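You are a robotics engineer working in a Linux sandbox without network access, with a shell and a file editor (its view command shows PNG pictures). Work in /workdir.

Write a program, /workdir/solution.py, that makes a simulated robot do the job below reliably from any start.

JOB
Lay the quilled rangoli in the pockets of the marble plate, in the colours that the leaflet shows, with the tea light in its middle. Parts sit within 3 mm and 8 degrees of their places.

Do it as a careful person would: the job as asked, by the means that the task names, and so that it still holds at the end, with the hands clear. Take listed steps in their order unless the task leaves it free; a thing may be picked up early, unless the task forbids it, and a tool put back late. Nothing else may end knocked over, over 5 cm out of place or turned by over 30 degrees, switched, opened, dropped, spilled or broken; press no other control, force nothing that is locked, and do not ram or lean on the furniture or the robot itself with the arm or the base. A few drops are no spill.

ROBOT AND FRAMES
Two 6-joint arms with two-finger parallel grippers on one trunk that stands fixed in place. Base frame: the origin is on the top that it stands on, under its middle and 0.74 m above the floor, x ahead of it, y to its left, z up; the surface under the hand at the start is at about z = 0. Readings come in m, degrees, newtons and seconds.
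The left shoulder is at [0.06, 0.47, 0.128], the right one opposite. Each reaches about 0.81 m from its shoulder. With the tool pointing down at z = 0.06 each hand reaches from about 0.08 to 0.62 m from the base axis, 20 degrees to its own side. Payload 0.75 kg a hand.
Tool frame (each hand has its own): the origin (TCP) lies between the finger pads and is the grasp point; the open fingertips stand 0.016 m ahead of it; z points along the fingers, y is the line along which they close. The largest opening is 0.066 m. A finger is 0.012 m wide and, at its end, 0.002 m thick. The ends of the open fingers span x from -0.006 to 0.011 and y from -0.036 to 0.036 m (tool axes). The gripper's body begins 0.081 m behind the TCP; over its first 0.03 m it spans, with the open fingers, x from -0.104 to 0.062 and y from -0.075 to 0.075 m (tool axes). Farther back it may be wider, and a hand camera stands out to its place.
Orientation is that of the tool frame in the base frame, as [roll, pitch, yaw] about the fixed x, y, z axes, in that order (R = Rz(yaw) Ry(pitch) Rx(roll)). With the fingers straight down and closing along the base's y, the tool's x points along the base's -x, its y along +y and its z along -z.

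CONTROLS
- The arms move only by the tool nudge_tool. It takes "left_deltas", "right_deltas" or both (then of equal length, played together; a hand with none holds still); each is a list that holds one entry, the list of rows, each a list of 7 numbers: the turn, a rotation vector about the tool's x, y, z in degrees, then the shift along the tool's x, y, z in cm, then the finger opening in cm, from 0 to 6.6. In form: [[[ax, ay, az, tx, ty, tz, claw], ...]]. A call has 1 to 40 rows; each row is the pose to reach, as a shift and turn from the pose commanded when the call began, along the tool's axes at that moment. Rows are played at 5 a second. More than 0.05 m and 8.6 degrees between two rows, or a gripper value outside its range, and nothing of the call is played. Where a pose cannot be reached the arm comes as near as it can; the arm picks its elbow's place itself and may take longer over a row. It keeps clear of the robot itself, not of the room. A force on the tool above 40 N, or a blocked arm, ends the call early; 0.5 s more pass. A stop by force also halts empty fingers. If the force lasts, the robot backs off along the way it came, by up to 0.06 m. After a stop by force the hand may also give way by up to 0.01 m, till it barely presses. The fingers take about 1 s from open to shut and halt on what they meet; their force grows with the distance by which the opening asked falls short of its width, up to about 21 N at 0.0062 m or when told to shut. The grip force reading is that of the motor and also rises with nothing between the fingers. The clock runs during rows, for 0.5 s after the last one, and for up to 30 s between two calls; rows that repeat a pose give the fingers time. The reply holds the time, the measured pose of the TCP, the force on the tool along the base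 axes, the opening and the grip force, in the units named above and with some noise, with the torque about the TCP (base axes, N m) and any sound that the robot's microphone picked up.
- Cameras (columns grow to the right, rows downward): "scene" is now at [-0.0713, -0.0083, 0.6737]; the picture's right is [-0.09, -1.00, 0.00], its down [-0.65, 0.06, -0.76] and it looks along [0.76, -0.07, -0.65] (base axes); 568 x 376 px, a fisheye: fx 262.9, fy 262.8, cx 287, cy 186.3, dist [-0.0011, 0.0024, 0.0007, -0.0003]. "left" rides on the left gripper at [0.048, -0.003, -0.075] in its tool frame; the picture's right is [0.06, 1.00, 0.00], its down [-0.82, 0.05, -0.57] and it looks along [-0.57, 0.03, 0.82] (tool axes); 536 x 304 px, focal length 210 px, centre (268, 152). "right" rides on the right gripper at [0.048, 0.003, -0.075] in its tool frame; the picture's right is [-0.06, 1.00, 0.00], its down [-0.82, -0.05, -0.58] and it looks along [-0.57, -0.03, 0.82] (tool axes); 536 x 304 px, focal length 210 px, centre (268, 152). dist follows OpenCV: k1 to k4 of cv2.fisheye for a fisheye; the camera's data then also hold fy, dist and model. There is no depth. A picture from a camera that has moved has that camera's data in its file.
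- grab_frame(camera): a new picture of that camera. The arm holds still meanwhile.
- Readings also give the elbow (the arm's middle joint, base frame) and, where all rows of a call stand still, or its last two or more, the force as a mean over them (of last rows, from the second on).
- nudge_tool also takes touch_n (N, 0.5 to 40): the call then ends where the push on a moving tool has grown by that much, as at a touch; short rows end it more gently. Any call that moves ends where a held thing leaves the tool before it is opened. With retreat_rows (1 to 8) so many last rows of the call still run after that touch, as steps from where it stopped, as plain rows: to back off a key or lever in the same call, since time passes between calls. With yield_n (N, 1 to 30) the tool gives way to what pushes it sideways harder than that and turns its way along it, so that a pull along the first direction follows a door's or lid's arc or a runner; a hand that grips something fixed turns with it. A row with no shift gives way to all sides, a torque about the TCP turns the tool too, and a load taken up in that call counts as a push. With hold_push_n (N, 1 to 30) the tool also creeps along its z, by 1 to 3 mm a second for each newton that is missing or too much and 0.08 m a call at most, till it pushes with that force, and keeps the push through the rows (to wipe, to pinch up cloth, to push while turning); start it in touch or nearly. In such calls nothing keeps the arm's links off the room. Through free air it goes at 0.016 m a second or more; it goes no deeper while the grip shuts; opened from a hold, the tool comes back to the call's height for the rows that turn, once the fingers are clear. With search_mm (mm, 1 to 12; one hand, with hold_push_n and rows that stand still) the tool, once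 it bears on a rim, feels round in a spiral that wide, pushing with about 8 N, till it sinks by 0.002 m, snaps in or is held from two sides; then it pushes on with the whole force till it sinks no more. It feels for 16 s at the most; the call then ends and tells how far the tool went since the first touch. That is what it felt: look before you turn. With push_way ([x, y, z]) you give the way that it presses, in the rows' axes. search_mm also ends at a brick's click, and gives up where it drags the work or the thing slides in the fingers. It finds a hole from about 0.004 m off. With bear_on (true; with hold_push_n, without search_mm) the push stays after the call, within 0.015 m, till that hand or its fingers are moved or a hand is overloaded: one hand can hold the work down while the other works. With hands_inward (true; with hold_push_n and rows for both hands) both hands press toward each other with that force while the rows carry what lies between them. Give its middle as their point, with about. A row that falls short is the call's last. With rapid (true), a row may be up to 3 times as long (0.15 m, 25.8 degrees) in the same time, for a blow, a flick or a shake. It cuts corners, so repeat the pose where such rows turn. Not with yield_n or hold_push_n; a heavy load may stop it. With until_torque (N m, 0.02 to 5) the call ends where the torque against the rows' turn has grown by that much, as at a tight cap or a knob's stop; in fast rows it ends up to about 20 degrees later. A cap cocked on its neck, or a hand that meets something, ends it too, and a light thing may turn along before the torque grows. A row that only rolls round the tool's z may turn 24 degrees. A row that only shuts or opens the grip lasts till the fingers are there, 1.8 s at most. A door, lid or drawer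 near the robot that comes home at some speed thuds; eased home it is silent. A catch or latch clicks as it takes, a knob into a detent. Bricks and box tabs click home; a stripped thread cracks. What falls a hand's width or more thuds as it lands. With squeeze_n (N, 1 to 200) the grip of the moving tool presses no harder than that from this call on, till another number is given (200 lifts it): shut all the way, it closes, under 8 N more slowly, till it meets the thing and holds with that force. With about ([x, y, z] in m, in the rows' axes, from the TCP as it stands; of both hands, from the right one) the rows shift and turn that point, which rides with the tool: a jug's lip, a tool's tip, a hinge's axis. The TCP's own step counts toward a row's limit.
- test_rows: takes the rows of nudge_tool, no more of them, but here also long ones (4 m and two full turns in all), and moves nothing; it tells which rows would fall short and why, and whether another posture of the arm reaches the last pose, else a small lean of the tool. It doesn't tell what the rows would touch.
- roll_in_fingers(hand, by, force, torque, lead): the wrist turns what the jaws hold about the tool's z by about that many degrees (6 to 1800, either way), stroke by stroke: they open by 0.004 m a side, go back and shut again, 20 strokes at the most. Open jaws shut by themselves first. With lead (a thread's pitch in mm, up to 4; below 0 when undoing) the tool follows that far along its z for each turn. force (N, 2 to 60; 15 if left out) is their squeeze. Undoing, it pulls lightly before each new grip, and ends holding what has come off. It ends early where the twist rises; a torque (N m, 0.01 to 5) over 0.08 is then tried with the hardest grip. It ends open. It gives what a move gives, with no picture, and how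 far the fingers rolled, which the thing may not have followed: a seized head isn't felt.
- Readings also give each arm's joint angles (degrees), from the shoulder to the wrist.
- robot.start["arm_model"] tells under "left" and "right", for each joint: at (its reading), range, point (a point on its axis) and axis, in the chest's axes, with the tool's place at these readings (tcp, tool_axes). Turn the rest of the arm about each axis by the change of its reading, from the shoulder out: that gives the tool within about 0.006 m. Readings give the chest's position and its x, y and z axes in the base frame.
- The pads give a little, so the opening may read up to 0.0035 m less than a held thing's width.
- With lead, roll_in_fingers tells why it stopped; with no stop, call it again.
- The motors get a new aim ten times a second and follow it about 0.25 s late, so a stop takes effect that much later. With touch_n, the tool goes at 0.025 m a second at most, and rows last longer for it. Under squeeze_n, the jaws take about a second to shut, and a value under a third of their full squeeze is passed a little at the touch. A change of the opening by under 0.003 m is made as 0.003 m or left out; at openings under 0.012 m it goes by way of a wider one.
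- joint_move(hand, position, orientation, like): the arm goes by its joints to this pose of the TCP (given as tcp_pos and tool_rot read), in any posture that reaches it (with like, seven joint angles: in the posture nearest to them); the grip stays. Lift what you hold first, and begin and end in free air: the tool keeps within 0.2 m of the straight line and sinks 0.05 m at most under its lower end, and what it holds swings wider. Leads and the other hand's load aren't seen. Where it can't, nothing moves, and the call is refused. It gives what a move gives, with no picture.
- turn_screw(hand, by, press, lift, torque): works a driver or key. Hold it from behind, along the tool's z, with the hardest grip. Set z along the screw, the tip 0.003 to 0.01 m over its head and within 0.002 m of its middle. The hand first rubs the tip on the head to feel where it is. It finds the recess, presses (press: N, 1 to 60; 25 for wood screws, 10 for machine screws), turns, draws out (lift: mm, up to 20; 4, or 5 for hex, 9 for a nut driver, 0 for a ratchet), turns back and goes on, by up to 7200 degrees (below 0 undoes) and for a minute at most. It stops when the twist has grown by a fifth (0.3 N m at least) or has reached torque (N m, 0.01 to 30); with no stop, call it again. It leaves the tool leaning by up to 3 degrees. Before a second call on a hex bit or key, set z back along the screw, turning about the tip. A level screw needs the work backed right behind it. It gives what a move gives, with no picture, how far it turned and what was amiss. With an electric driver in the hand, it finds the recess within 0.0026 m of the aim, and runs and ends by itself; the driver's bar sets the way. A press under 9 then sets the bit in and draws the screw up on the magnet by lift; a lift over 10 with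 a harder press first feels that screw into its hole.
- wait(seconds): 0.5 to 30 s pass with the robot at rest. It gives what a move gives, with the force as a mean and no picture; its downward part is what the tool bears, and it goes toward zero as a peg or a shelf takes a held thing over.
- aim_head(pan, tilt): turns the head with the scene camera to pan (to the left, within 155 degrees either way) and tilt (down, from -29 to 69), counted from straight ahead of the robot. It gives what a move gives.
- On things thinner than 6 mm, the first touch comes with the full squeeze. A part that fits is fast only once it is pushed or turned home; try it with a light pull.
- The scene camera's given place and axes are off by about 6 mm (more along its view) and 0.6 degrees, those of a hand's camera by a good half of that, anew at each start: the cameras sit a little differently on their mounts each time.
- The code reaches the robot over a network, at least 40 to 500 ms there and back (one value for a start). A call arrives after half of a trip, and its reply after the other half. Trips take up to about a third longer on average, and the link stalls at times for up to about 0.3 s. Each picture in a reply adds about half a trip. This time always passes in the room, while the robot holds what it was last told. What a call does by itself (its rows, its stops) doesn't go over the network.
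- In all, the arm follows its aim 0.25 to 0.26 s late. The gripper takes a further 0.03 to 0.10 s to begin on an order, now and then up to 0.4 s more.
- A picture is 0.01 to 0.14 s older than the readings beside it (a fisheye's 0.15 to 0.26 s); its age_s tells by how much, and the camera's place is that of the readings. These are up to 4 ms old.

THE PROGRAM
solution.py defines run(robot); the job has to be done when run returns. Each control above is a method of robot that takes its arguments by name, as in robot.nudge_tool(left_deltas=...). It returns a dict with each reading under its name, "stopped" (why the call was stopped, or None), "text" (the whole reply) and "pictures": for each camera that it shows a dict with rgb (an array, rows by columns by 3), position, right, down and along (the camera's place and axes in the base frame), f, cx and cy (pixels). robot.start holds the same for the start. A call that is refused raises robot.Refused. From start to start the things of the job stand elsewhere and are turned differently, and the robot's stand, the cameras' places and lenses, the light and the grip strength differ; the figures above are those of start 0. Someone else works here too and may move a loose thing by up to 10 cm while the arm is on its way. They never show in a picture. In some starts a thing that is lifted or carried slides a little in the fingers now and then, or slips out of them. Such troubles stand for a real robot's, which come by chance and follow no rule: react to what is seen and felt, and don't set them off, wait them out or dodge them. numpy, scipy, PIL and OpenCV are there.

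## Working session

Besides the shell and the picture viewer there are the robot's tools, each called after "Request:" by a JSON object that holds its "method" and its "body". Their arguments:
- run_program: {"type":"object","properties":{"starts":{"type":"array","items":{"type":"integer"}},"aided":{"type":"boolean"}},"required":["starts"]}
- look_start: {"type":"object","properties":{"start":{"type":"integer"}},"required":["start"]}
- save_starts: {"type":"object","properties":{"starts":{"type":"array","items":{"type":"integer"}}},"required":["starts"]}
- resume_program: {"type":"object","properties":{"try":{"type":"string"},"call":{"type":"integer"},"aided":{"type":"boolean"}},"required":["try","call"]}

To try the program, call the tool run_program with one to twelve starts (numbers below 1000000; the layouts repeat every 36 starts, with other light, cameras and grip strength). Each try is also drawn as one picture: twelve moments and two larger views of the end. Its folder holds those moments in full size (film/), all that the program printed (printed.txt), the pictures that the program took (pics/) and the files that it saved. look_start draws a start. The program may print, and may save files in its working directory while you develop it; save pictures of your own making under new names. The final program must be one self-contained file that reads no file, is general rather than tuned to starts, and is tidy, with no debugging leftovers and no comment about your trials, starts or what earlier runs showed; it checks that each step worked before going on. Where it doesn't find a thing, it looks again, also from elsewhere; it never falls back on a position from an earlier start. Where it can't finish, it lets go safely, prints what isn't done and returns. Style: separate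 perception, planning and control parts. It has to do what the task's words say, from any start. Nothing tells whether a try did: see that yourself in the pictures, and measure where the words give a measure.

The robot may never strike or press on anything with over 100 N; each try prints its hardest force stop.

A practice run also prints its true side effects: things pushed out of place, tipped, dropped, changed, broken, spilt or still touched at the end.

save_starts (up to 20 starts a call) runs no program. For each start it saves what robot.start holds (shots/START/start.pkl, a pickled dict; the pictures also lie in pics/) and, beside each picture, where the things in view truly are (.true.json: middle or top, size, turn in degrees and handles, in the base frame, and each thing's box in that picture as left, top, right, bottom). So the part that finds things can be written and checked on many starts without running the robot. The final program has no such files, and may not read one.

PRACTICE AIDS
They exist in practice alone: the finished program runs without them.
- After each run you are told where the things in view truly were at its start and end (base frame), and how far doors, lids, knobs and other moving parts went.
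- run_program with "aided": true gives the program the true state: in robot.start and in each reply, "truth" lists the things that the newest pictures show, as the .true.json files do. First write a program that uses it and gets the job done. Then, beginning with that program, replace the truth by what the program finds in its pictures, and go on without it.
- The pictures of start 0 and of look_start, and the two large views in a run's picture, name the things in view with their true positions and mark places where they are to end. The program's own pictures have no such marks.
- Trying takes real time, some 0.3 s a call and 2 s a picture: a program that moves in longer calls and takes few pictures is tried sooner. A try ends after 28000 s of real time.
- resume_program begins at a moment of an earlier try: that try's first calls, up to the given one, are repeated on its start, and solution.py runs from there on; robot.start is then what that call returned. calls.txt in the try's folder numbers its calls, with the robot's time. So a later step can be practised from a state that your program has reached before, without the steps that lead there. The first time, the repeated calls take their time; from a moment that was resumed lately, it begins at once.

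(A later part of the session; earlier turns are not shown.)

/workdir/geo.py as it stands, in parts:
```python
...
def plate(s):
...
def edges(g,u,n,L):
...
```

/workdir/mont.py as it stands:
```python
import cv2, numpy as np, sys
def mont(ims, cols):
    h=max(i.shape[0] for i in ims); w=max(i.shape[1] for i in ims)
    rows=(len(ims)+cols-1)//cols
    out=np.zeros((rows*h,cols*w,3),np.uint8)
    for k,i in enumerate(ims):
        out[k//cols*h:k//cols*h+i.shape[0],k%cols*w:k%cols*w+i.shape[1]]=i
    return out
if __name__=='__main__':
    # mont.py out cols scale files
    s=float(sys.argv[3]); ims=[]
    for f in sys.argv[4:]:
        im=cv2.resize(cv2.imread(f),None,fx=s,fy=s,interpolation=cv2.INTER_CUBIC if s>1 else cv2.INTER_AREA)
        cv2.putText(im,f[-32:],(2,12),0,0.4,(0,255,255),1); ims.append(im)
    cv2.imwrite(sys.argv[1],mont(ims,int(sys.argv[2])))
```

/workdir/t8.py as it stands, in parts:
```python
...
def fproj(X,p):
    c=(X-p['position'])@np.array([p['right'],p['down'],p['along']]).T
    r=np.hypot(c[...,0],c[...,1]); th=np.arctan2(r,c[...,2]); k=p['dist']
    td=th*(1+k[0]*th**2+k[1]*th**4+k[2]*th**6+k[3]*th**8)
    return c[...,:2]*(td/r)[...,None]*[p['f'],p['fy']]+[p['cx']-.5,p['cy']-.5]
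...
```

View /workdir/v/a.png

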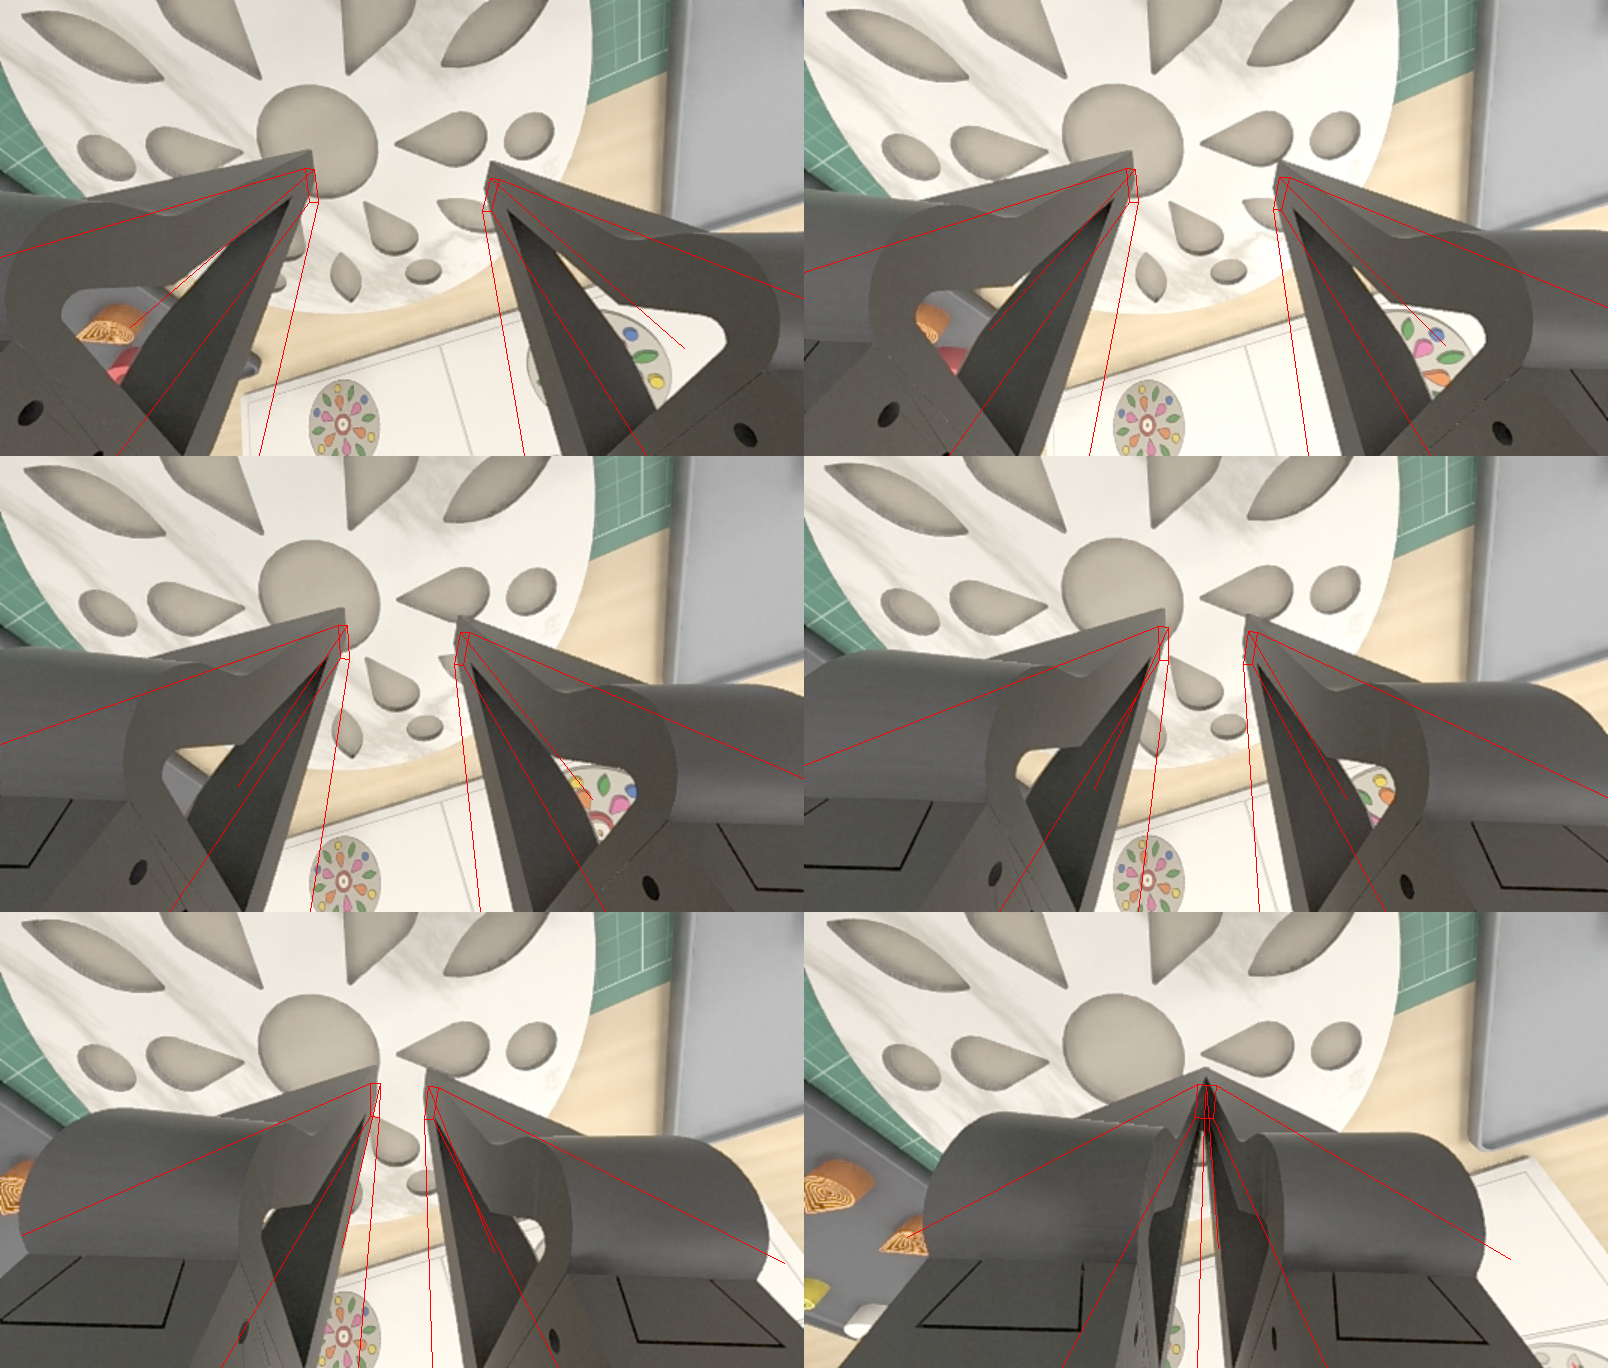

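```bash
mkdir -p /workdir/src; cd /workdir; cat > src/1_model.py <<'E'
"""Lay the quilled rangoli in the marble plate and set the tea light in its middle.

Sections: geometry, the things, perception, the arm's model, planning, control, the job.
Lengths are in metres and angles in radians; a pose is a 4 x 4 matrix in the base frame.
"""
from collections import namedtuple
from itertools import permutations

import cv2
import numpy as np
from numpy.linalg import inv, norm

MM = 0.001
DEG = np.pi / 180


# ------------------------------------------------------------------------------ geometry

def frame(position=(0, 0, 0), turn=(0, 0, 0)):
    """The pose with this position and rotation vector."""
    pose = np.eye(4)
    pose[:3, :3] = cv2.Rodrigues(np.array(turn, float))[0]
    pose[:3, 3] = position
    return pose


def level(x=0.0, y=0.0, z=0.0, yaw=0.0):
    return frame((x, y, z), (0, 0, yaw))


def twist(pose):
    """Position and rotation vector of a pose, as six numbers."""
    return np.r_[pose[:3, 3], cv2.Rodrigues(np.ascontiguousarray(pose[:3, :3]))[0].ravel()]


def apply(pose, points):
    return np.asarray(points) @ pose[:3, :3].T + pose[:3, 3]


def yaw_of(pose):
    return np.arctan2(pose[1, 0], pose[0, 0])


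def tilt_of(pose):
    return np.arccos(np.clip(pose[2, 2], -1, 1))


def wrap(angle, period=2 * np.pi):
    return (angle + period / 2) % period - period / 2


def apart(pose, other):
    """Distance between two poses as seen from above."""
    return norm(pose[:2, 3] - other[:2, 3])


def spread(across, up, tilt, yaw):
    """Covariance of a pose along its own axes, from standard deviations."""
    return np.diag(np.square([across, across, up, tilt, tilt, yaw]))


Outline = namedtuple("Outline", "points normals")


def outline(points, normals):
    return Outline(*(np.c_[a, np.zeros(len(a))] for a in (points, normals)))


def circle(radius, count):
    angles = (np.arange(count) + 0.5) * 2 * np.pi / count
    normals = np.c_[np.cos(angles), np.sin(angles)]
    return outline(radius * normals, normals)


def teardrop(radius, tip, count):
    """A round end about the origin, with straight sides that meet at x = -tip."""
    end, side = np.pi - np.arccos(radius / tip), count // 4
    angles = np.linspace(-end, end, count - 2 * side)
    normals = np.c_[np.cos(angles), np.sin(angles)]
    line = np.linspace(radius * normals[-1], [-tip, 0], side + 2)[1:-1]
    return outline(np.vstack([radius * normals, line, line[::-1] * [1, -1]]),
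                   np.vstack([normals, [normals[-1]] * side, [normals[0]] * side]))


def lens(half_length, half_width, count):
    radius = (half_length ** 2 + half_width ** 2) / (2 * half_width)
    end = np.arcsin(half_length / radius)
    angles = np.linspace(-end, end, count // 2 + 2)[1:-1]
    normals = np.c_[-np.sin(angles), np.cos(angles)]
    points = radius * normals - [0, radius - half_width]
    return outline(np.vstack([points, -points]), np.vstack([normals, -normals]))


# ---------------------------------------------------------------------------- the things

# A part's frame lies in its underside, where it is gripped, with x along its length.
# `period` is the turn after which it looks the same (0: round), `grip` the pads' height on it.
Shape = namedtuple("Shape", "outline width height period grip")
PETAL = Shape(teardrop(13.5 * MM, 30.5 * MM, 96), 27 * MM, 15 * MM, 2 * np.pi, 10.5 * MM)
LEAF = Shape(lens(23 * MM, 9.4 * MM, 88), 18.8 * MM, 15 * MM, np.pi, 10.5 * MM)
COIL = Shape(circle(11.5 * MM, 64), 23 * MM, 15 * MM, 0, 10.5 * MM)
HOLDER = Shape(circle(28 * MM, 120), 56 * MM, 18 * MM, 0, 11.5 * MM)
LIGHT = Shape(circle(18.5 * MM, 90), 37 * MM, 18 * MM, 0, 16 * MM)

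# `hue` is a range in degrees, `saturation` the least that the colour has.
Kind = namedtuple("Kind", "shape hue saturation")
KINDS = {
    "holder": Kind(HOLDER, (347, 372), 0.45),
    "pink petal": Kind(PETAL, (295, 347), 0.25),
    "orange petal": Kind(PETAL, (10, 34), 0.52),
    "green leaf": Kind(LEAF, (75, 132), 0.28),
    "blue coil": Kind(COIL, (200, 240), 0.36),
    "yellow coil": Kind(COIL, (42, 68), 0.5),
    "tea light": Kind(LIGHT, None, None),
}

PLATE_RADIUS = 125 * MM
PLATE_TOP = 14 * MM
POCKET_DEPTH = 4 * MM
LIGHT_SEAT = 6 * MM        # height of the floor of the holder's recess over its underside
RECESS_DEPTH = HOLDER.height - LIGHT_SEAT
LEAFLET_WIDTH, LEAFLET_HEIGHT, LEAFLET_LEAN = 0.42, 0.28, 21 * DEG


class Pocket:
    """A place of the design. The plate's frame lies in its top, x through a pink petal."""

    def __init__(self, kind, edge, radius=0.0, angle=0.0, depth=POCKET_DEPTH, top=0.0):
        self.kind, self.edge, self.depth = kind, edge, depth
        self.mouth = level(z=top, yaw=angle * DEG) @ level(radius)
        self.seat = self.mouth @ level(z=-depth)


def leaflet_steps():
    """The pockets to fill, step by step in the leaflet's order."""
    petal = teardrop(14.1 * MM, 32.9 * MM, 36), 67 * MM
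    leaf = lens(23.85 * MM, 10 * MM, 32), 90 * MM
    coil = circle(12.1 * MM, 24), 101 * MM
    return [
        [Pocket("holder", circle(28.6 * MM, 48))],
        [Pocket("pink petal", *petal, angle) for angle in (0, 120, 240)],
        [Pocket("orange petal", *petal, angle) for angle in (60, 180, 300)],
        [Pocket("green leaf", *leaf, angle) for angle in range(30, 360, 60)],
        [Pocket("blue coil", *coil, angle) for angle in (0, 120, 240)],
        [Pocket("yellow coil", *coil, angle) for angle in (60, 180, 300)],
        [Pocket("tea light", None, depth=RECESS_DEPTH, top=HOLDER.height - POCKET_DEPTH)],
    ]


STEPS = leaflet_steps()
POCKETS = [pocket for step in STEPS for pocket in step]
PLATE_RIM = circle(PLATE_RADIUS, 180)

# A loose part as seen: its pose and how well its outline matched (1 at best).
Part = namedtuple("Part", "kind pose score")
E
cat > src/2_perception.py <<'E'


# ---------------------------------------------------------------------------- perception

def camera_pose(picture):
    """The camera's pose as the picture reports it."""
    u, _, v = np.linalg.svd(np.array([picture[k] for k in ("right", "down", "along")]).T)
    pose = frame(picture["position"])
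    pose[:3, :3] = u @ v
    return pose


class View:
    """A picture, the pose that it was taken from, and the parts of it that are hidden."""

    def __init__(self, picture, pose, white=(1, 1, 1)):
        self.pose = pose
        self.focal = np.array([picture["f"], picture.get("fy", picture["f"])])
        self.centre = np.array([picture["cx"], picture["cy"]]) - 0.5
        self.dist = picture.get("dist")
        self.raw = np.asarray(picture["rgb"], np.float32) / 255
        self.hidden = np.zeros(self.raw.shape[:2], np.uint8)
        self.balance(white)

    def balance(self, white):
        rgb = self.raw / np.array(white, np.float32)
        self.linear = rgb ** 2.2
        self.hsv = cv2.cvtColor(cv2.GaussianBlur(rgb, (0, 0), 0.8), cv2.COLOR_RGB2HSV)

    def project(self, points):
        local = apply(inv(self.pose), points)
        if self.dist is None:
            flat = local[..., :2] / np.maximum(local[..., 2:], 0.005)
        else:
            off_axis = np.maximum(norm(local[..., :2], axis=-1, keepdims=True), 1e-9)
            angle = np.arctan2(off_axis, local[..., 2:])
            bent = angle * np.polyval([*self.dist[::-1], 1], angle ** 2)
            flat = local[..., :2] / off_axis * bent
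        return flat * self.focal + self.centre

    def sample(self, image, pixels, outside=0.0):
        return cv2.remap(image.astype(np.float32), pixels.astype(np.float32), None,
                         cv2.INTER_LINEAR, borderValue=(outside,) * 4)

    def visible(self, pixels):
        return self.sample(self.hidden, pixels.reshape(-1, pixels.shape[-2], 2), 1) == 0

    def hide(self, points, margin):
        """Mark what lies behind a convex body as hidden, with a margin in pixels."""
        hull = cv2.convexHull(self.project(points).round().astype(np.int32))
        cv2.fillConvexPoly(self.hidden, hull, 1)
        cv2.polylines(self.hidden, [hull], True, 1, 2 * margin)

    def hide_part(self, kind, pose):
        self.hide(apply(pose, corners(KINDS[kind].shape)), 3)

    def hide_fingers(self, tool, opening):
        finger = np.array([[11, 0, 16], [-4, 0, 16], [-4, 0, -62], [19.5, 95, -34], [5, 95, -66]])
        for side in (1, -1):
            self.hide(apply(tool, (finger * MM + [0, opening / 2, 0]) * [1, side, 1]), 3)

    def colour(self, kind):
        """Mask of the pixels that have the colour of this kind of part."""
        hue, saturation, value = cv2.split(self.hsv)
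        if kind == "tea light":
            around = cv2.dilate(value * (saturation < 0.25), np.ones((31, 31)))
            bright = value > np.maximum(0.72 * around, 0.6 * np.percentile(value, 95))
            mask = bright & (saturation < 0.22)
        else:
            low, high = KINDS[kind].hue
            mask = ((hue - low) % 360 < high - low) & (saturation > KINDS[kind].saturation)
            mask &= value > 0.1
        return cv2.morphologyEx(mask.astype(np.uint8), cv2.MORPH_CLOSE, np.ones((3, 3)))


class Chart:
    """A square patch of a level plane, on which a view is redrawn as seen from above."""

    def __init__(self, view, middle, z, half, step):
        self.view, self.step = view, step
        ticks = np.arange(-round(half / step), round(half / step) + 1) * step
        x, y = np.meshgrid(middle[0] + ticks, middle[1] + ticks)
        self.points = np.dstack([x, y, np.full(x.shape, z)])
        self.pixels = view.project(self.points)
        self.seen = view.visible(self.pixels)

    def draw(self, image):
        return self.view.sample(image, self.pixels)

    def stencil(self, half, polygons):
        """A template of convex polygons, each given as (points, value)."""
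        size = round(half / self.step)
        image = np.zeros((2 * size + 1,) * 2, np.float32)
        for points, value in polygons:
            hull = cv2.convexHull(((points[:, :2] / self.step + size) * 16).astype(np.int32))
            cv2.fillConvexPoly(image, hull, value, shift=4)
        return image

    def match(self, field, template, yaws):
        """Score and pose at which template(yaw) fits a field of +1 and -1 best."""
        field = (field * self.seen).astype(np.float32)
        found = []
        for yaw in yaws:
            image = template(yaw)
            scores = cv2.matchTemplate(field, image / abs(image).sum(), cv2.TM_CCORR)
            _, score, _, (column, row) = cv2.minMaxLoc(scores)
            middle = len(image) // 2
            found.append((score, level(*self.points[row + middle, column + middle], yaw)))
        return max(found, key=lambda entry: entry[0])


def corners(shape):
    return np.vstack([shape.outline.points, shape.outline.points + [0, 0, shape.height]])


def find_edges(view, image, pixels, normals, reach):
    """Offset and strength of the steepest rise of the image along each normal."""
    steps = np.arange(-reach - 1.5, reach + 1.6, 0.5)
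    profile = view.sample(image, pixels[:, None] + steps[:, None] * normals[:, None], np.nan)
    slope = np.nan_to_num(profile[:, 2:] - profile[:, :-2])
    peak, rows = np.argmax(slope[:, 1:-1], 1) + 1, np.arange(len(pixels))
    before, at, after = (slope[rows, peak + k] for k in (-1, 0, 1))
    fraction = 0.5 * (before - after) / np.minimum(before - 2 * at + after, -1e-9)
    return steps[peak + 1] + 0.5 * np.clip(fraction, -1, 1), at


# `information` is what the edges alone tell about the pose; `share` is the part of the
# visible edge points, `count` in all, that lay where the fitted pose puts them.
Fit = namedtuple("Fit", "pose information count share")
EDGE_NOISE = 0.5           # pixels, with an allowance for errors that neighbours share


def fit_edges(view, image, edges, start, covariance, reaches):
    """Refine a pose until the object's edges(pose) lie on rises of the image."""
    pose, prior = start, inv(covariance)
    for reach in reaches:
        points, normals = edges(pose)
        pixels = view.project(apply(pose, points))
        along = view.project(apply(pose, points + 1e-4 * np.cross([0, 0, 1], normals))) - pixels
        across = np.c_[along[:, 1], -along[:, 0]] / np.maximum(norm(along, axis=1), 1e-9)[:, None]
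        outward = view.project(apply(pose, points + 1e-4 * normals)) - pixels
        across *= np.sign((outward * across).sum(1))[:, None]
        seen = view.visible(pixels + 2 * across)[0] & view.visible(pixels - 2 * across)[0]
        if seen.sum() < 10:
            return Fit(start, np.zeros((6, 6)), 0, 0.0)
        points, pixels, across = points[seen], pixels[seen], across[seen]
        offsets, strength = find_edges(view, image, pixels, across, reach)
        targets = pixels + offsets[:, None] * across
        strong = strength > max(0.15 * np.percentile(strength, 70), 1e-3)
        for _ in range(3):
            local = apply(inv(view.pose) @ pose, points)
            misses = ((targets - view.project(apply(pose, points))) * across).sum(1)
            gradient = np.c_[across, -(across * local[:, :2]).sum(1) / local[:, 2]]
            gradient = gradient * view.focal[0] / local[:, 2:] @ (inv(view.pose) @ pose)[:3, :3]
            rows = np.c_[gradient, np.cross(points, gradient)]
            weights = strong / (1 + (4 * misses / reach) ** 2) / EDGE_NOISE ** 2
            information = rows.T @ (rows * weights[:, None])
            pull = rows.T @ (weights * misses) - prior @ twist(inv(start) @ pose)
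            step = np.linalg.solve(information + prior, pull)
            pose = pose @ frame(step[:3], step[3:])
    good = strong & (abs(misses) < 0.8)
    view.dbg = getattr(view, 'dbg', []) + [(view.project(apply(pose, points)), targets, good)]  #D
    return Fit(pose, information, int(good.sum()), good.mean())


def match_plate(view, near, span):
    """Rough pose of the plate within `span` of a point, up to sixths of a turn, and its score."""
    half = PLATE_RADIUS + 12 * MM
    chart = Chart(view, near, PLATE_TOP, span + half, 3 * MM)
    grey = cv2.GaussianBlur(view.raw.min(2), (0, 0), 0.7)
    drawn = chart.draw(grey)
    marble = np.maximum(cv2.dilate(drawn, np.ones((15, 15))), 0.75 * np.percentile(grey, 98))

    def template(yaw):
        holes = [(apply(level(yaw=yaw) @ pocket.mouth, pocket.edge.points), -1.5)
                 for pocket in POCKETS if pocket.edge]
        discs = [(PLATE_RIM.points * 1.08, -1), (PLATE_RIM.points, 0.6)]
        return cv2.GaussianBlur(chart.stencil(half, discs + holes), (0, 0), 1)

    field = np.clip((drawn / marble - 0.76) / 0.08, -1, 1)
    return chart.match(field, template, np.arange(-30, 30, 2) * DEG)


def fit_plate(view, start, covariance, filled, reaches):
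    """Exact pose of the plate from its rim and its empty pockets."""
    empty = [pocket for pocket in POCKETS if pocket.edge and pocket not in filled]
    points = np.vstack([PLATE_RIM.points] + [apply(p.mouth, p.edge.points) for p in empty])
    normals = np.vstack([-PLATE_RIM.normals] + [p.edge.normals @ p.mouth[:3, :3].T for p in empty])
    return fit_edges(view, view.linear.min(2), lambda pose: (points, normals),
                     start, covariance, reaches)


def marble_colour(view, plate):
    """The colour in which a camera shows the plate's white, scaled to a green of 1."""
    chart = Chart(view, plate[:2, 3], PLATE_TOP, 0.085, 4 * MM)
    colours = chart.draw(view.raw)[chart.seen]
    white = np.median(colours[colours.min(1) >= np.median(colours.min(1))], axis=0)
    return white / white[1]


def match_part(view, kind, mask, near, span):
    """The best match of a part's silhouette with a colour mask, within `span` of a point."""
    shape = KINDS[kind].shape
    eye = view.pose[:3, 3] - near
    half = norm(shape.outline.points, axis=1).max() + shape.height * norm(eye[:2]) / eye[2] + 0.01
    chart = Chart(view, near, near[2], span + half, 1.25 * MM)

    def template(yaw):
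        points = apply(level(yaw=yaw), corners(shape))
        shadow = eye + (points - eye) * eye[2] / (eye[2] - points[:, 2:])
        inside = chart.stencil(half, [(shadow, 1)])
        ring = cv2.dilate(inside, cv2.getStructuringElement(cv2.MORPH_ELLIPSE, (7, 7))) - inside
        return inside / inside.sum() - 0.6 * ring / ring.sum()

    yaws = np.arange(0, max(shape.period, DEG), 9 * DEG)
    score, pose = chart.match(2 * chart.draw(mask) - 1, template, yaws)
    return Part(kind, pose, score)


def find_parts(view, kind, z=2 * MM):
    """Everything on the table that looks like a part of this kind, best match first."""
    shape, mask = KINDS[kind].shape, view.colour(kind)
    chart = Chart(view, (0.3, 0), z + shape.height / 2, 0.75, 2.5 * MM)
    x = chart.points[..., 0]
    blobs = (chart.draw(mask) > 0.5) & chart.seen & (x > 0.04) & (x < 0.66)
    _, _, stats, middles = cv2.connectedComponentsWithStats(blobs.astype(np.uint8))
    footprint = cv2.contourArea(shape.outline.points[:, :2].astype(np.float32)) / chart.step ** 2
    parts = []
    for (_, _, width, height, area), middle in zip(stats[1:], middles[1:]):
        if 0.4 * footprint < area < 6 * footprint:
            near = np.r_[chart.points[round(middle[1]), round(middle[0]), :2], z]
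            parts.append(match_part(view, kind, mask, near, max(width, height) * chart.step / 2))
    return sorted((part for part in parts if part.score > 0.35), key=lambda part: -part.score)


def part_contrast(view, kind, pose):
    """An image that rises across the part's outline, however the part itself is shaded."""
    if kind == "tea light":
        return -view.linear.min(2)
    body = np.zeros(view.hidden.shape, np.uint8)
    pixels = view.project(apply(pose, corners(KINDS[kind].shape)))
    cv2.fillConvexPoly(body, cv2.convexHull(pixels.astype(np.int32)), 1)
    own = view.linear[(body & view.colour(kind)) > 0]
    if len(own) < 30:
        return np.zeros(body.shape, np.float32)
    colour = np.median(own / own.max(1, keepdims=True), axis=0)
    weak, strong = colour.argmin(), colour.argmax()
    return view.linear[..., weak] - view.linear[..., strong] * colour[weak] / colour[strong]


def fit_part(view, kind, start, covariance, reaches=(6, 4, 2.5, 2, 2), sunk=0.0):
    """Exact pose of a part from its silhouette; `sunk` is how deep it stands in a pocket."""
    shape = KINDS[kind].shape
    points, normals = shape.outline

    def silhouette(pose):
        facing = ((apply(inv(pose), view.pose[:3, 3]) - points) * normals).sum(1) > 0
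        heights = np.where(facing & (kind != "tea light"), sunk, shape.height)
        return points + heights[:, None] * [0, 0, 1], normals

    return fit_edges(view, part_contrast(view, kind, start), silhouette, start, covariance, reaches)


def find_leaflet(view, plate):
    """Pose of the middle of the leaflet's foot, x pointing away, and its half width."""
    chart = Chart(view, plate[:2, 3] + [0.2, 0], 0, 0.36, 2.5 * MM)
    _, saturation, value = cv2.split(chart.draw(view.hsv))
    off_plate = norm(chart.points[..., :2] - plate[:2, 3], axis=2) > PLATE_RADIUS + 14 * MM
    paper = (saturation < 0.14) & (value > 0.6 * np.percentile(value[~off_plate], 80))
    foot = off_plate & (chart.points[..., 0] > plate[0, 3])
    foot &= np.roll(saturation > 0.2, 3, 1) & ~np.roll(paper, 1, 1)
    for ahead in range(5):
        foot &= np.roll(paper, -ahead, 1)
    points, best = chart.points[foot], []
    for yaw in np.arange(-25, 25.1, 0.5) * DEG:
        depths = points @ [np.cos(yaw), np.sin(yaw), 0]
        for depth in depths[::4]:
            line = points[abs(depths - depth) < 3 * MM]
            if len(line) > len(best):
                best, pose = line, level(yaw=yaw)
    if len(best) < 40:
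        return None
    local = apply(inv(pose), best)
    low, high = np.percentile(local[:, 1], (1, 99))
    middle = level(np.median(local[:, 0]) - chart.step, (low + high) / 2)
    return pose @ middle, max((high - low) / 2, LEAFLET_WIDTH - (high - low) / 2)
E
cat > t12.py <<'E'
import pickle,json,time,sys
exec(open('src/1_model.py').read()+open('src/2_perception.py').read())
from mont import mont
np.set_printoptions(precision=3,suppress=True,linewidth=200)
ims=[]
N={'holder':1,'green leaf':6,'tea light':1}
for s in range(36):
    st=pickle.load(open(f'shots/{s}/start.pkl','rb')); p=st['pictures']['scene']
    th=json.load(open(f'shots/{s}/pics/000_scene.true.json'))['things']
    t0=time.time()
    v=View(p,camera_pose(p)); sc,P=match_plate(v,(0.3,0),0.22); w=marble_colour(v,P); v.balance(w)
    lf=find_leaflet(v,P)
    pl=[t for t in th if 'plate' in t['name']][0]
    out=f"{s} pl {sc:.2f} {((P[:2,3]-pl['centre'][:2])*1000).round()} {wrap(yaw_of(P)/DEG-pl['yaw']-30,60):.0f} lf "+('None' if lf is None else f"{lf[0][0,3]-P[0,3]:.3f} {lf[0][1,3]-P[1,3]:.3f} {yaw_of(lf[0])/DEG:.0f} {lf[1]:.3f}")
    im=np.ascontiguousarray(cv2.resize(p['rgb'][:,:,::-1],None,fx=1.5,fy=1.5))
    for k in KINDS:
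        ps=find_parts(v,k); n=N.get(k,3)
        out+=f" |{k[:2]} {min(len(ps),n)}:{ps[:n][-1].score if ps else 0:.2f}"+(f"/{ps[n].score:.2f}" if len(ps)>n else '')
        for i,q in enumerate(ps):
            u=v.project(apply(q.pose,corners(KINDS[k].shape)))*1.5
            cv2.polylines(im,[cv2.convexHull(u.astype(np.int32))],True,(255,255,255) if i<n else (0,0,255))
    if lf: 
        u=v.project(apply(lf[0],[[0,y,0] for y in np.linspace(-lf[1],lf[1],9)]))*1.5; cv2.polylines(im,[u.astype(np.int32)],False,(0,0,255))
    print(out,f'{time.time()-t0:.1f}s'); ims.append(im[270:530,100:780])
cv2.imwrite('v/a.png',mont(ims[:12],2))
E
python3 t12.py
```

```text
0 pl 0.86 [5. 0.] 1 lf 0.184 -0.004 2 0.225 |ho 1:0.81 |pi 3:0.48 |or 3:0.55/0.49 |gr 6:0.42 |bl 3:0.57 |ye 3:0.53/0.48 |te 1:0.58/0.46 3.8s
1 pl 0.83 [-7. -4.] 0 lf 0.217 -0.019 2 0.232 |ho 1:0.84 |pi 3:0.44 |or 3:0.53/0.38 |gr 6:0.41 |bl 3:0.60 |ye 3:0.49/0.49 |te 1:0.47/0.45 4.5s
2 pl 0.84 [ 0. -7.] -1 lf 0.203 0.036 0 0.218 |ho 1:0.82 |pi 3:0.67 |or 3:0.57/0.42 |gr 6:0.46 |bl 3:0.63 |ye 2:0.37 |te 1:0.48/0.43 4.3s
3 pl 0.87 [-3. -3.] 0 lf 0.173 0.025 0 0.224 |ho 1:0.83 |pi 3:0.49 |or 3:0.58/0.46 |gr 6:0.45 |bl 3:0.40 |ye 3:0.47/0.37 |te 1:0.41 4.5s
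4 pl 0.86 [17.  9.] 0 lf 0.175 0.061 -0 0.213 |ho 1:0.75 |pi 3:0.43 |or 3:0.63/0.53 |gr 6:0.48 |bl 2:0.62 |ye 3:0.38 |te 1:0.58/0.54 3.8s
5 pl 0.82 [-0. -9.] -1 lf 0.189 0.059 -2 0.218 |ho 1:0.83 |pi 3:0.64 |or 3:0.53/0.50 |gr 6:0.38 |bl 3:0.57 |ye 3:0.39 |te 1:0.50/0.50 4.3s
6 pl 0.84 [-4.  9.] 0 lf 0.169 -0.010 -1 0.219 |ho 1:0.82 |pi 3:0.73 |or 3:0.58/0.49 |gr 6:0.46 |bl 2:0.42 |ye 2:0.55 |te 1:0.50/0.49 5.0s
7 pl 0.84 [10.  0.] 0 lf 0.173 0.089 2 0.215 |ho 1:0.81 |pi 3:0.71 |or 3:0.59/0.49 |gr 6:0.41 |bl 2:0.66 |ye 2:0.45 |te 1:0.48/0.44 4.9s
8 pl 0.87 [5. 5.] 0 lf 0.209 0.005 2 0.216 |ho 1:0.82 |pi 3:0.66 |or 3:0.57/0.44 |gr 6:0.42 |bl 3:0.63 |ye 2:0.54 |te 1:0.54/0.52 3.4s
9 pl 0.85 [-2.  3.] -1 lf 0.187 -0.017 -1 0.248 |ho 1:0.81 |pi 3:0.61 |or 3:0.57/0.49 |gr 6:0.45 |bl 3:0.55 |ye 3:0.52 |te 1:0.50 3.5s
10 pl 0.87 [4. 3.] 1 lf 0.240 -0.031 -2 0.232 |ho 1:0.80 |pi 3:0.69 |or 3:0.56/0.49 |gr 6:0.44 |bl 3:0.64 |ye 3:0.46/0.44 |te 1:0.60/0.60 4.1s
11 pl 0.89 [0. 8.] 0 lf 0.241 -0.025 0 0.212 |ho 1:0.79 |pi 3:0.65 |or 3:0.58/0.43 |gr 6:0.51 |bl 3:0.67 |ye 3:0.55/0.54 |te 1:0.64/0.55 4.2s
12 pl 0.89 [6. 7.] 0 lf 0.150 0.021 0 0.215 |ho 1:0.79 |pi 3:0.57 |or 3:0.62/0.52 |gr 6:0.55 |bl 2:0.74 |ye 3:0.39 |te 1:0.59/0.42 4.4s
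13 pl 0.87 [ 1. -9.] -1 lf 0.200 -0.000 0 0.214 |ho 1:0.78 |pi 3:0.67 |or 3:0.61/0.50 |gr 6:0.46 |bl 2:0.70 |ye 2:0.46 |te 1:0.55 4.3s
14 pl 0.88 [6. 6.] -1 lf 0.150 -0.016 -0 0.242 |ho 1:0.83 |pi 3:0.49 |or 3:0.63/0.44 |gr 6:0.37 |bl 2:0.71 |ye 3:0.56/0.55 |te 1:0.64/0.52 4.1s
15 pl 0.87 [ 1. -3.] 0 lf 0.171 0.021 -0 0.215 |ho 1:0.77 |pi 2:0.79 |or 3:0.56/0.50 |gr 4:0.57 |bl 2:0.75 |ye 3:0.45/0.38 |te 1:0.60/0.51 2.9s
16 pl 0.87 [-6.  0.] -1 lf 0.193 -0.046 0 0.262 |ho 1:0.82 |pi 3:0.52 |or 3:0.55/0.42 |gr 5:0.42 |bl 3:0.63 |ye 3:0.58/0.47 |te 1:0.56/0.45 4.3s
17 pl 0.88 [-2.  6.] 1 lf 0.145 0.031 1 0.212 |ho 1:0.80 |pi 3:0.72 |or 3:0.64/0.49 |gr 6:0.53 |bl 2:0.67 |ye 3:0.51 |te 1:0.66 3.9s
18 pl 0.90 [-5.  2.] 0 lf 0.158 -0.006 0 0.213 |ho 1:0.84 |pi 3:0.78 |or 3:0.57/0.54 |gr 6:0.53 |bl 2:0.50 |ye 3:0.48/0.48 |te 1:0.56/0.51 4.1s
19 pl 0.87 [-14. -10.] 1 lf 0.174 0.013 -2 0.215 |ho 1:0.82 |pi 3:0.50 |or 3:0.57/0.48 |gr 6:0.44 |bl 3:0.61 |ye 3:0.44/0.41 |te 1:0.56/0.50 3.5s
20 pl 0.86 [5. 1.] 1 lf 0.207 -0.014 -2 0.215 |ho 1:0.79 |pi 3:0.56 |or 3:0.60/0.50 |gr 6:0.47 |bl 3:0.69 |ye 2:0.38 |te 1:0.64/0.51 3.7s
21 pl 0.85 [-6.  2.] -1 lf 0.206 0.031 -1 0.218 |ho 1:0.83 |pi 3:0.55 |or 3:0.53/0.49 |gr 6:0.54 |bl 3:0.74 |ye 3:0.41 |te 1:0.62/0.59 3.6s
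22 pl 0.83 [ 0. -3.] -1 lf 0.157 0.007 0 0.219 |ho 1:0.82 |pi 3:0.64 |or 3:0.53/0.46 |gr 6:0.45 |bl 3:0.56 |ye 2:0.45 |te 1:0.49/0.49 3.8s
23 pl 0.88 [3. 7.] 0 lf 0.197 -0.016 -2 0.218 |ho 1:0.82 |pi 3:0.56 |or 3:0.56/0.49 |gr 6:0.47 |bl 2:0.69 |ye 3:0.49/0.49 |te 1:0.47 3.9s
24 pl 0.84 [-5. -9.] 0 lf 0.212 -0.034 0 0.223 |ho 1:0.82 |pi 3:0.46 |or 3:0.53/0.46 |gr 6:0.37 |bl 3:0.70 |ye 3:0.44 |te 1:0.44 4.2s
25 pl 0.86 [6. 7.] 0 lf 0.177 0.049 -0 0.211 |ho 1:0.79 |pi 3:0.74 |or 3:0.63/0.57 |gr 6:0.59 |bl 3:0.67 |ye 3:0.39 |te 1:0.52 4.8s
26 pl 0.80 [-5. -6.] 0 lf 0.166 -0.141 4 0.338 |ho 1:0.80 |pi 3:0.63 |or 3:0.55/0.46 |gr 6:0.47 |bl 2:0.62 |ye 3:0.40/0.38 |te 1:0.65/0.41 4.2s
27 pl 0.86 [ -8. -17.] 0 lf 0.198 0.025 0 0.216 |ho 1:0.81 |pi 3:0.47 |or 3:0.55/0.44 |gr 6:0.46 |bl 3:0.64 |ye 3:0.53/0.49 |te 1:0.55/0.51 4.8s
28 pl 0.89 [10.  4.] 0 lf 0.199 0.054 -2 0.213 |ho 1:0.77 |pi 3:0.48 |or 3:0.59/0.54 |gr 6:0.51 |bl 3:0.70 |ye 3:0.54 |te 1:0.54/0.45 5.1s
29 pl 0.84 [ 4. -6.] 1 lf 0.188 -0.130 0 0.346 |ho 1:0.76 |pi 3:0.50 |or 3:0.63/0.56 |gr 6:0.48 |bl 3:0.68 |ye 3:0.53/0.53 |te 1:0.52/0.47 4.2s
30 pl 0.87 [8. 4.] -1 lf 0.172 0.010 -1 0.216 |ho 1:0.79 |pi 3:0.50 |or 3:0.61/0.48 |gr 6:0.51 |bl 3:0.70 |ye 3:0.47/0.45 |te 1:0.58/0.57 5.1s
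31 pl 0.88 [-6. -4.] 0 lf 0.148 0.013 0 0.214 |ho 1:0.79 |pi 3:0.70 |or 3:0.63/0.60 |gr 6:0.53 |bl 3:0.72 |ye 3:0.59/0.35 |te 1:0.51/0.50 5.2s
32 pl 0.88 [ 5. 14.] -1 lf 0.194 -0.030 0 0.221 |ho 1:0.79 |pi 3:0.65 |or 3:0.59/0.54 |gr 6:0.51 |bl 2:0.37 |ye 3:0.52/0.48 |te 1:0.58/0.49 4.9s
33 pl 0.87 [16. -4.] -1 lf 0.194 -0.014 -2 0.213 |ho 1:0.77 |pi 3:0.70 |or 3:0.62/0.54 |gr 6:0.46 |bl 3:0.71 |ye 3:0.55 |te 1:0.52 4.0s
34 pl 0.85 [ 0. -6.] 0 lf 0.161 -0.018 2 0.216 |ho 1:0.81 |pi 3:0.65 |or 3:0.57/0.49 |gr 6:0.45 |bl 3:0.62 |ye 3:0.51/0.51 |te 1:0.47 4.9s
35 pl 0.85 [4. 0.] 0 lf 0.192 0.064 -2 0.218 |ho 1:0.83 |pi 3:0.67 |or 3:0.53/0.40 |gr 6:0.42 |bl 3:0.64 |ye 2:0.43 |te 1:0.49 4.5s
```

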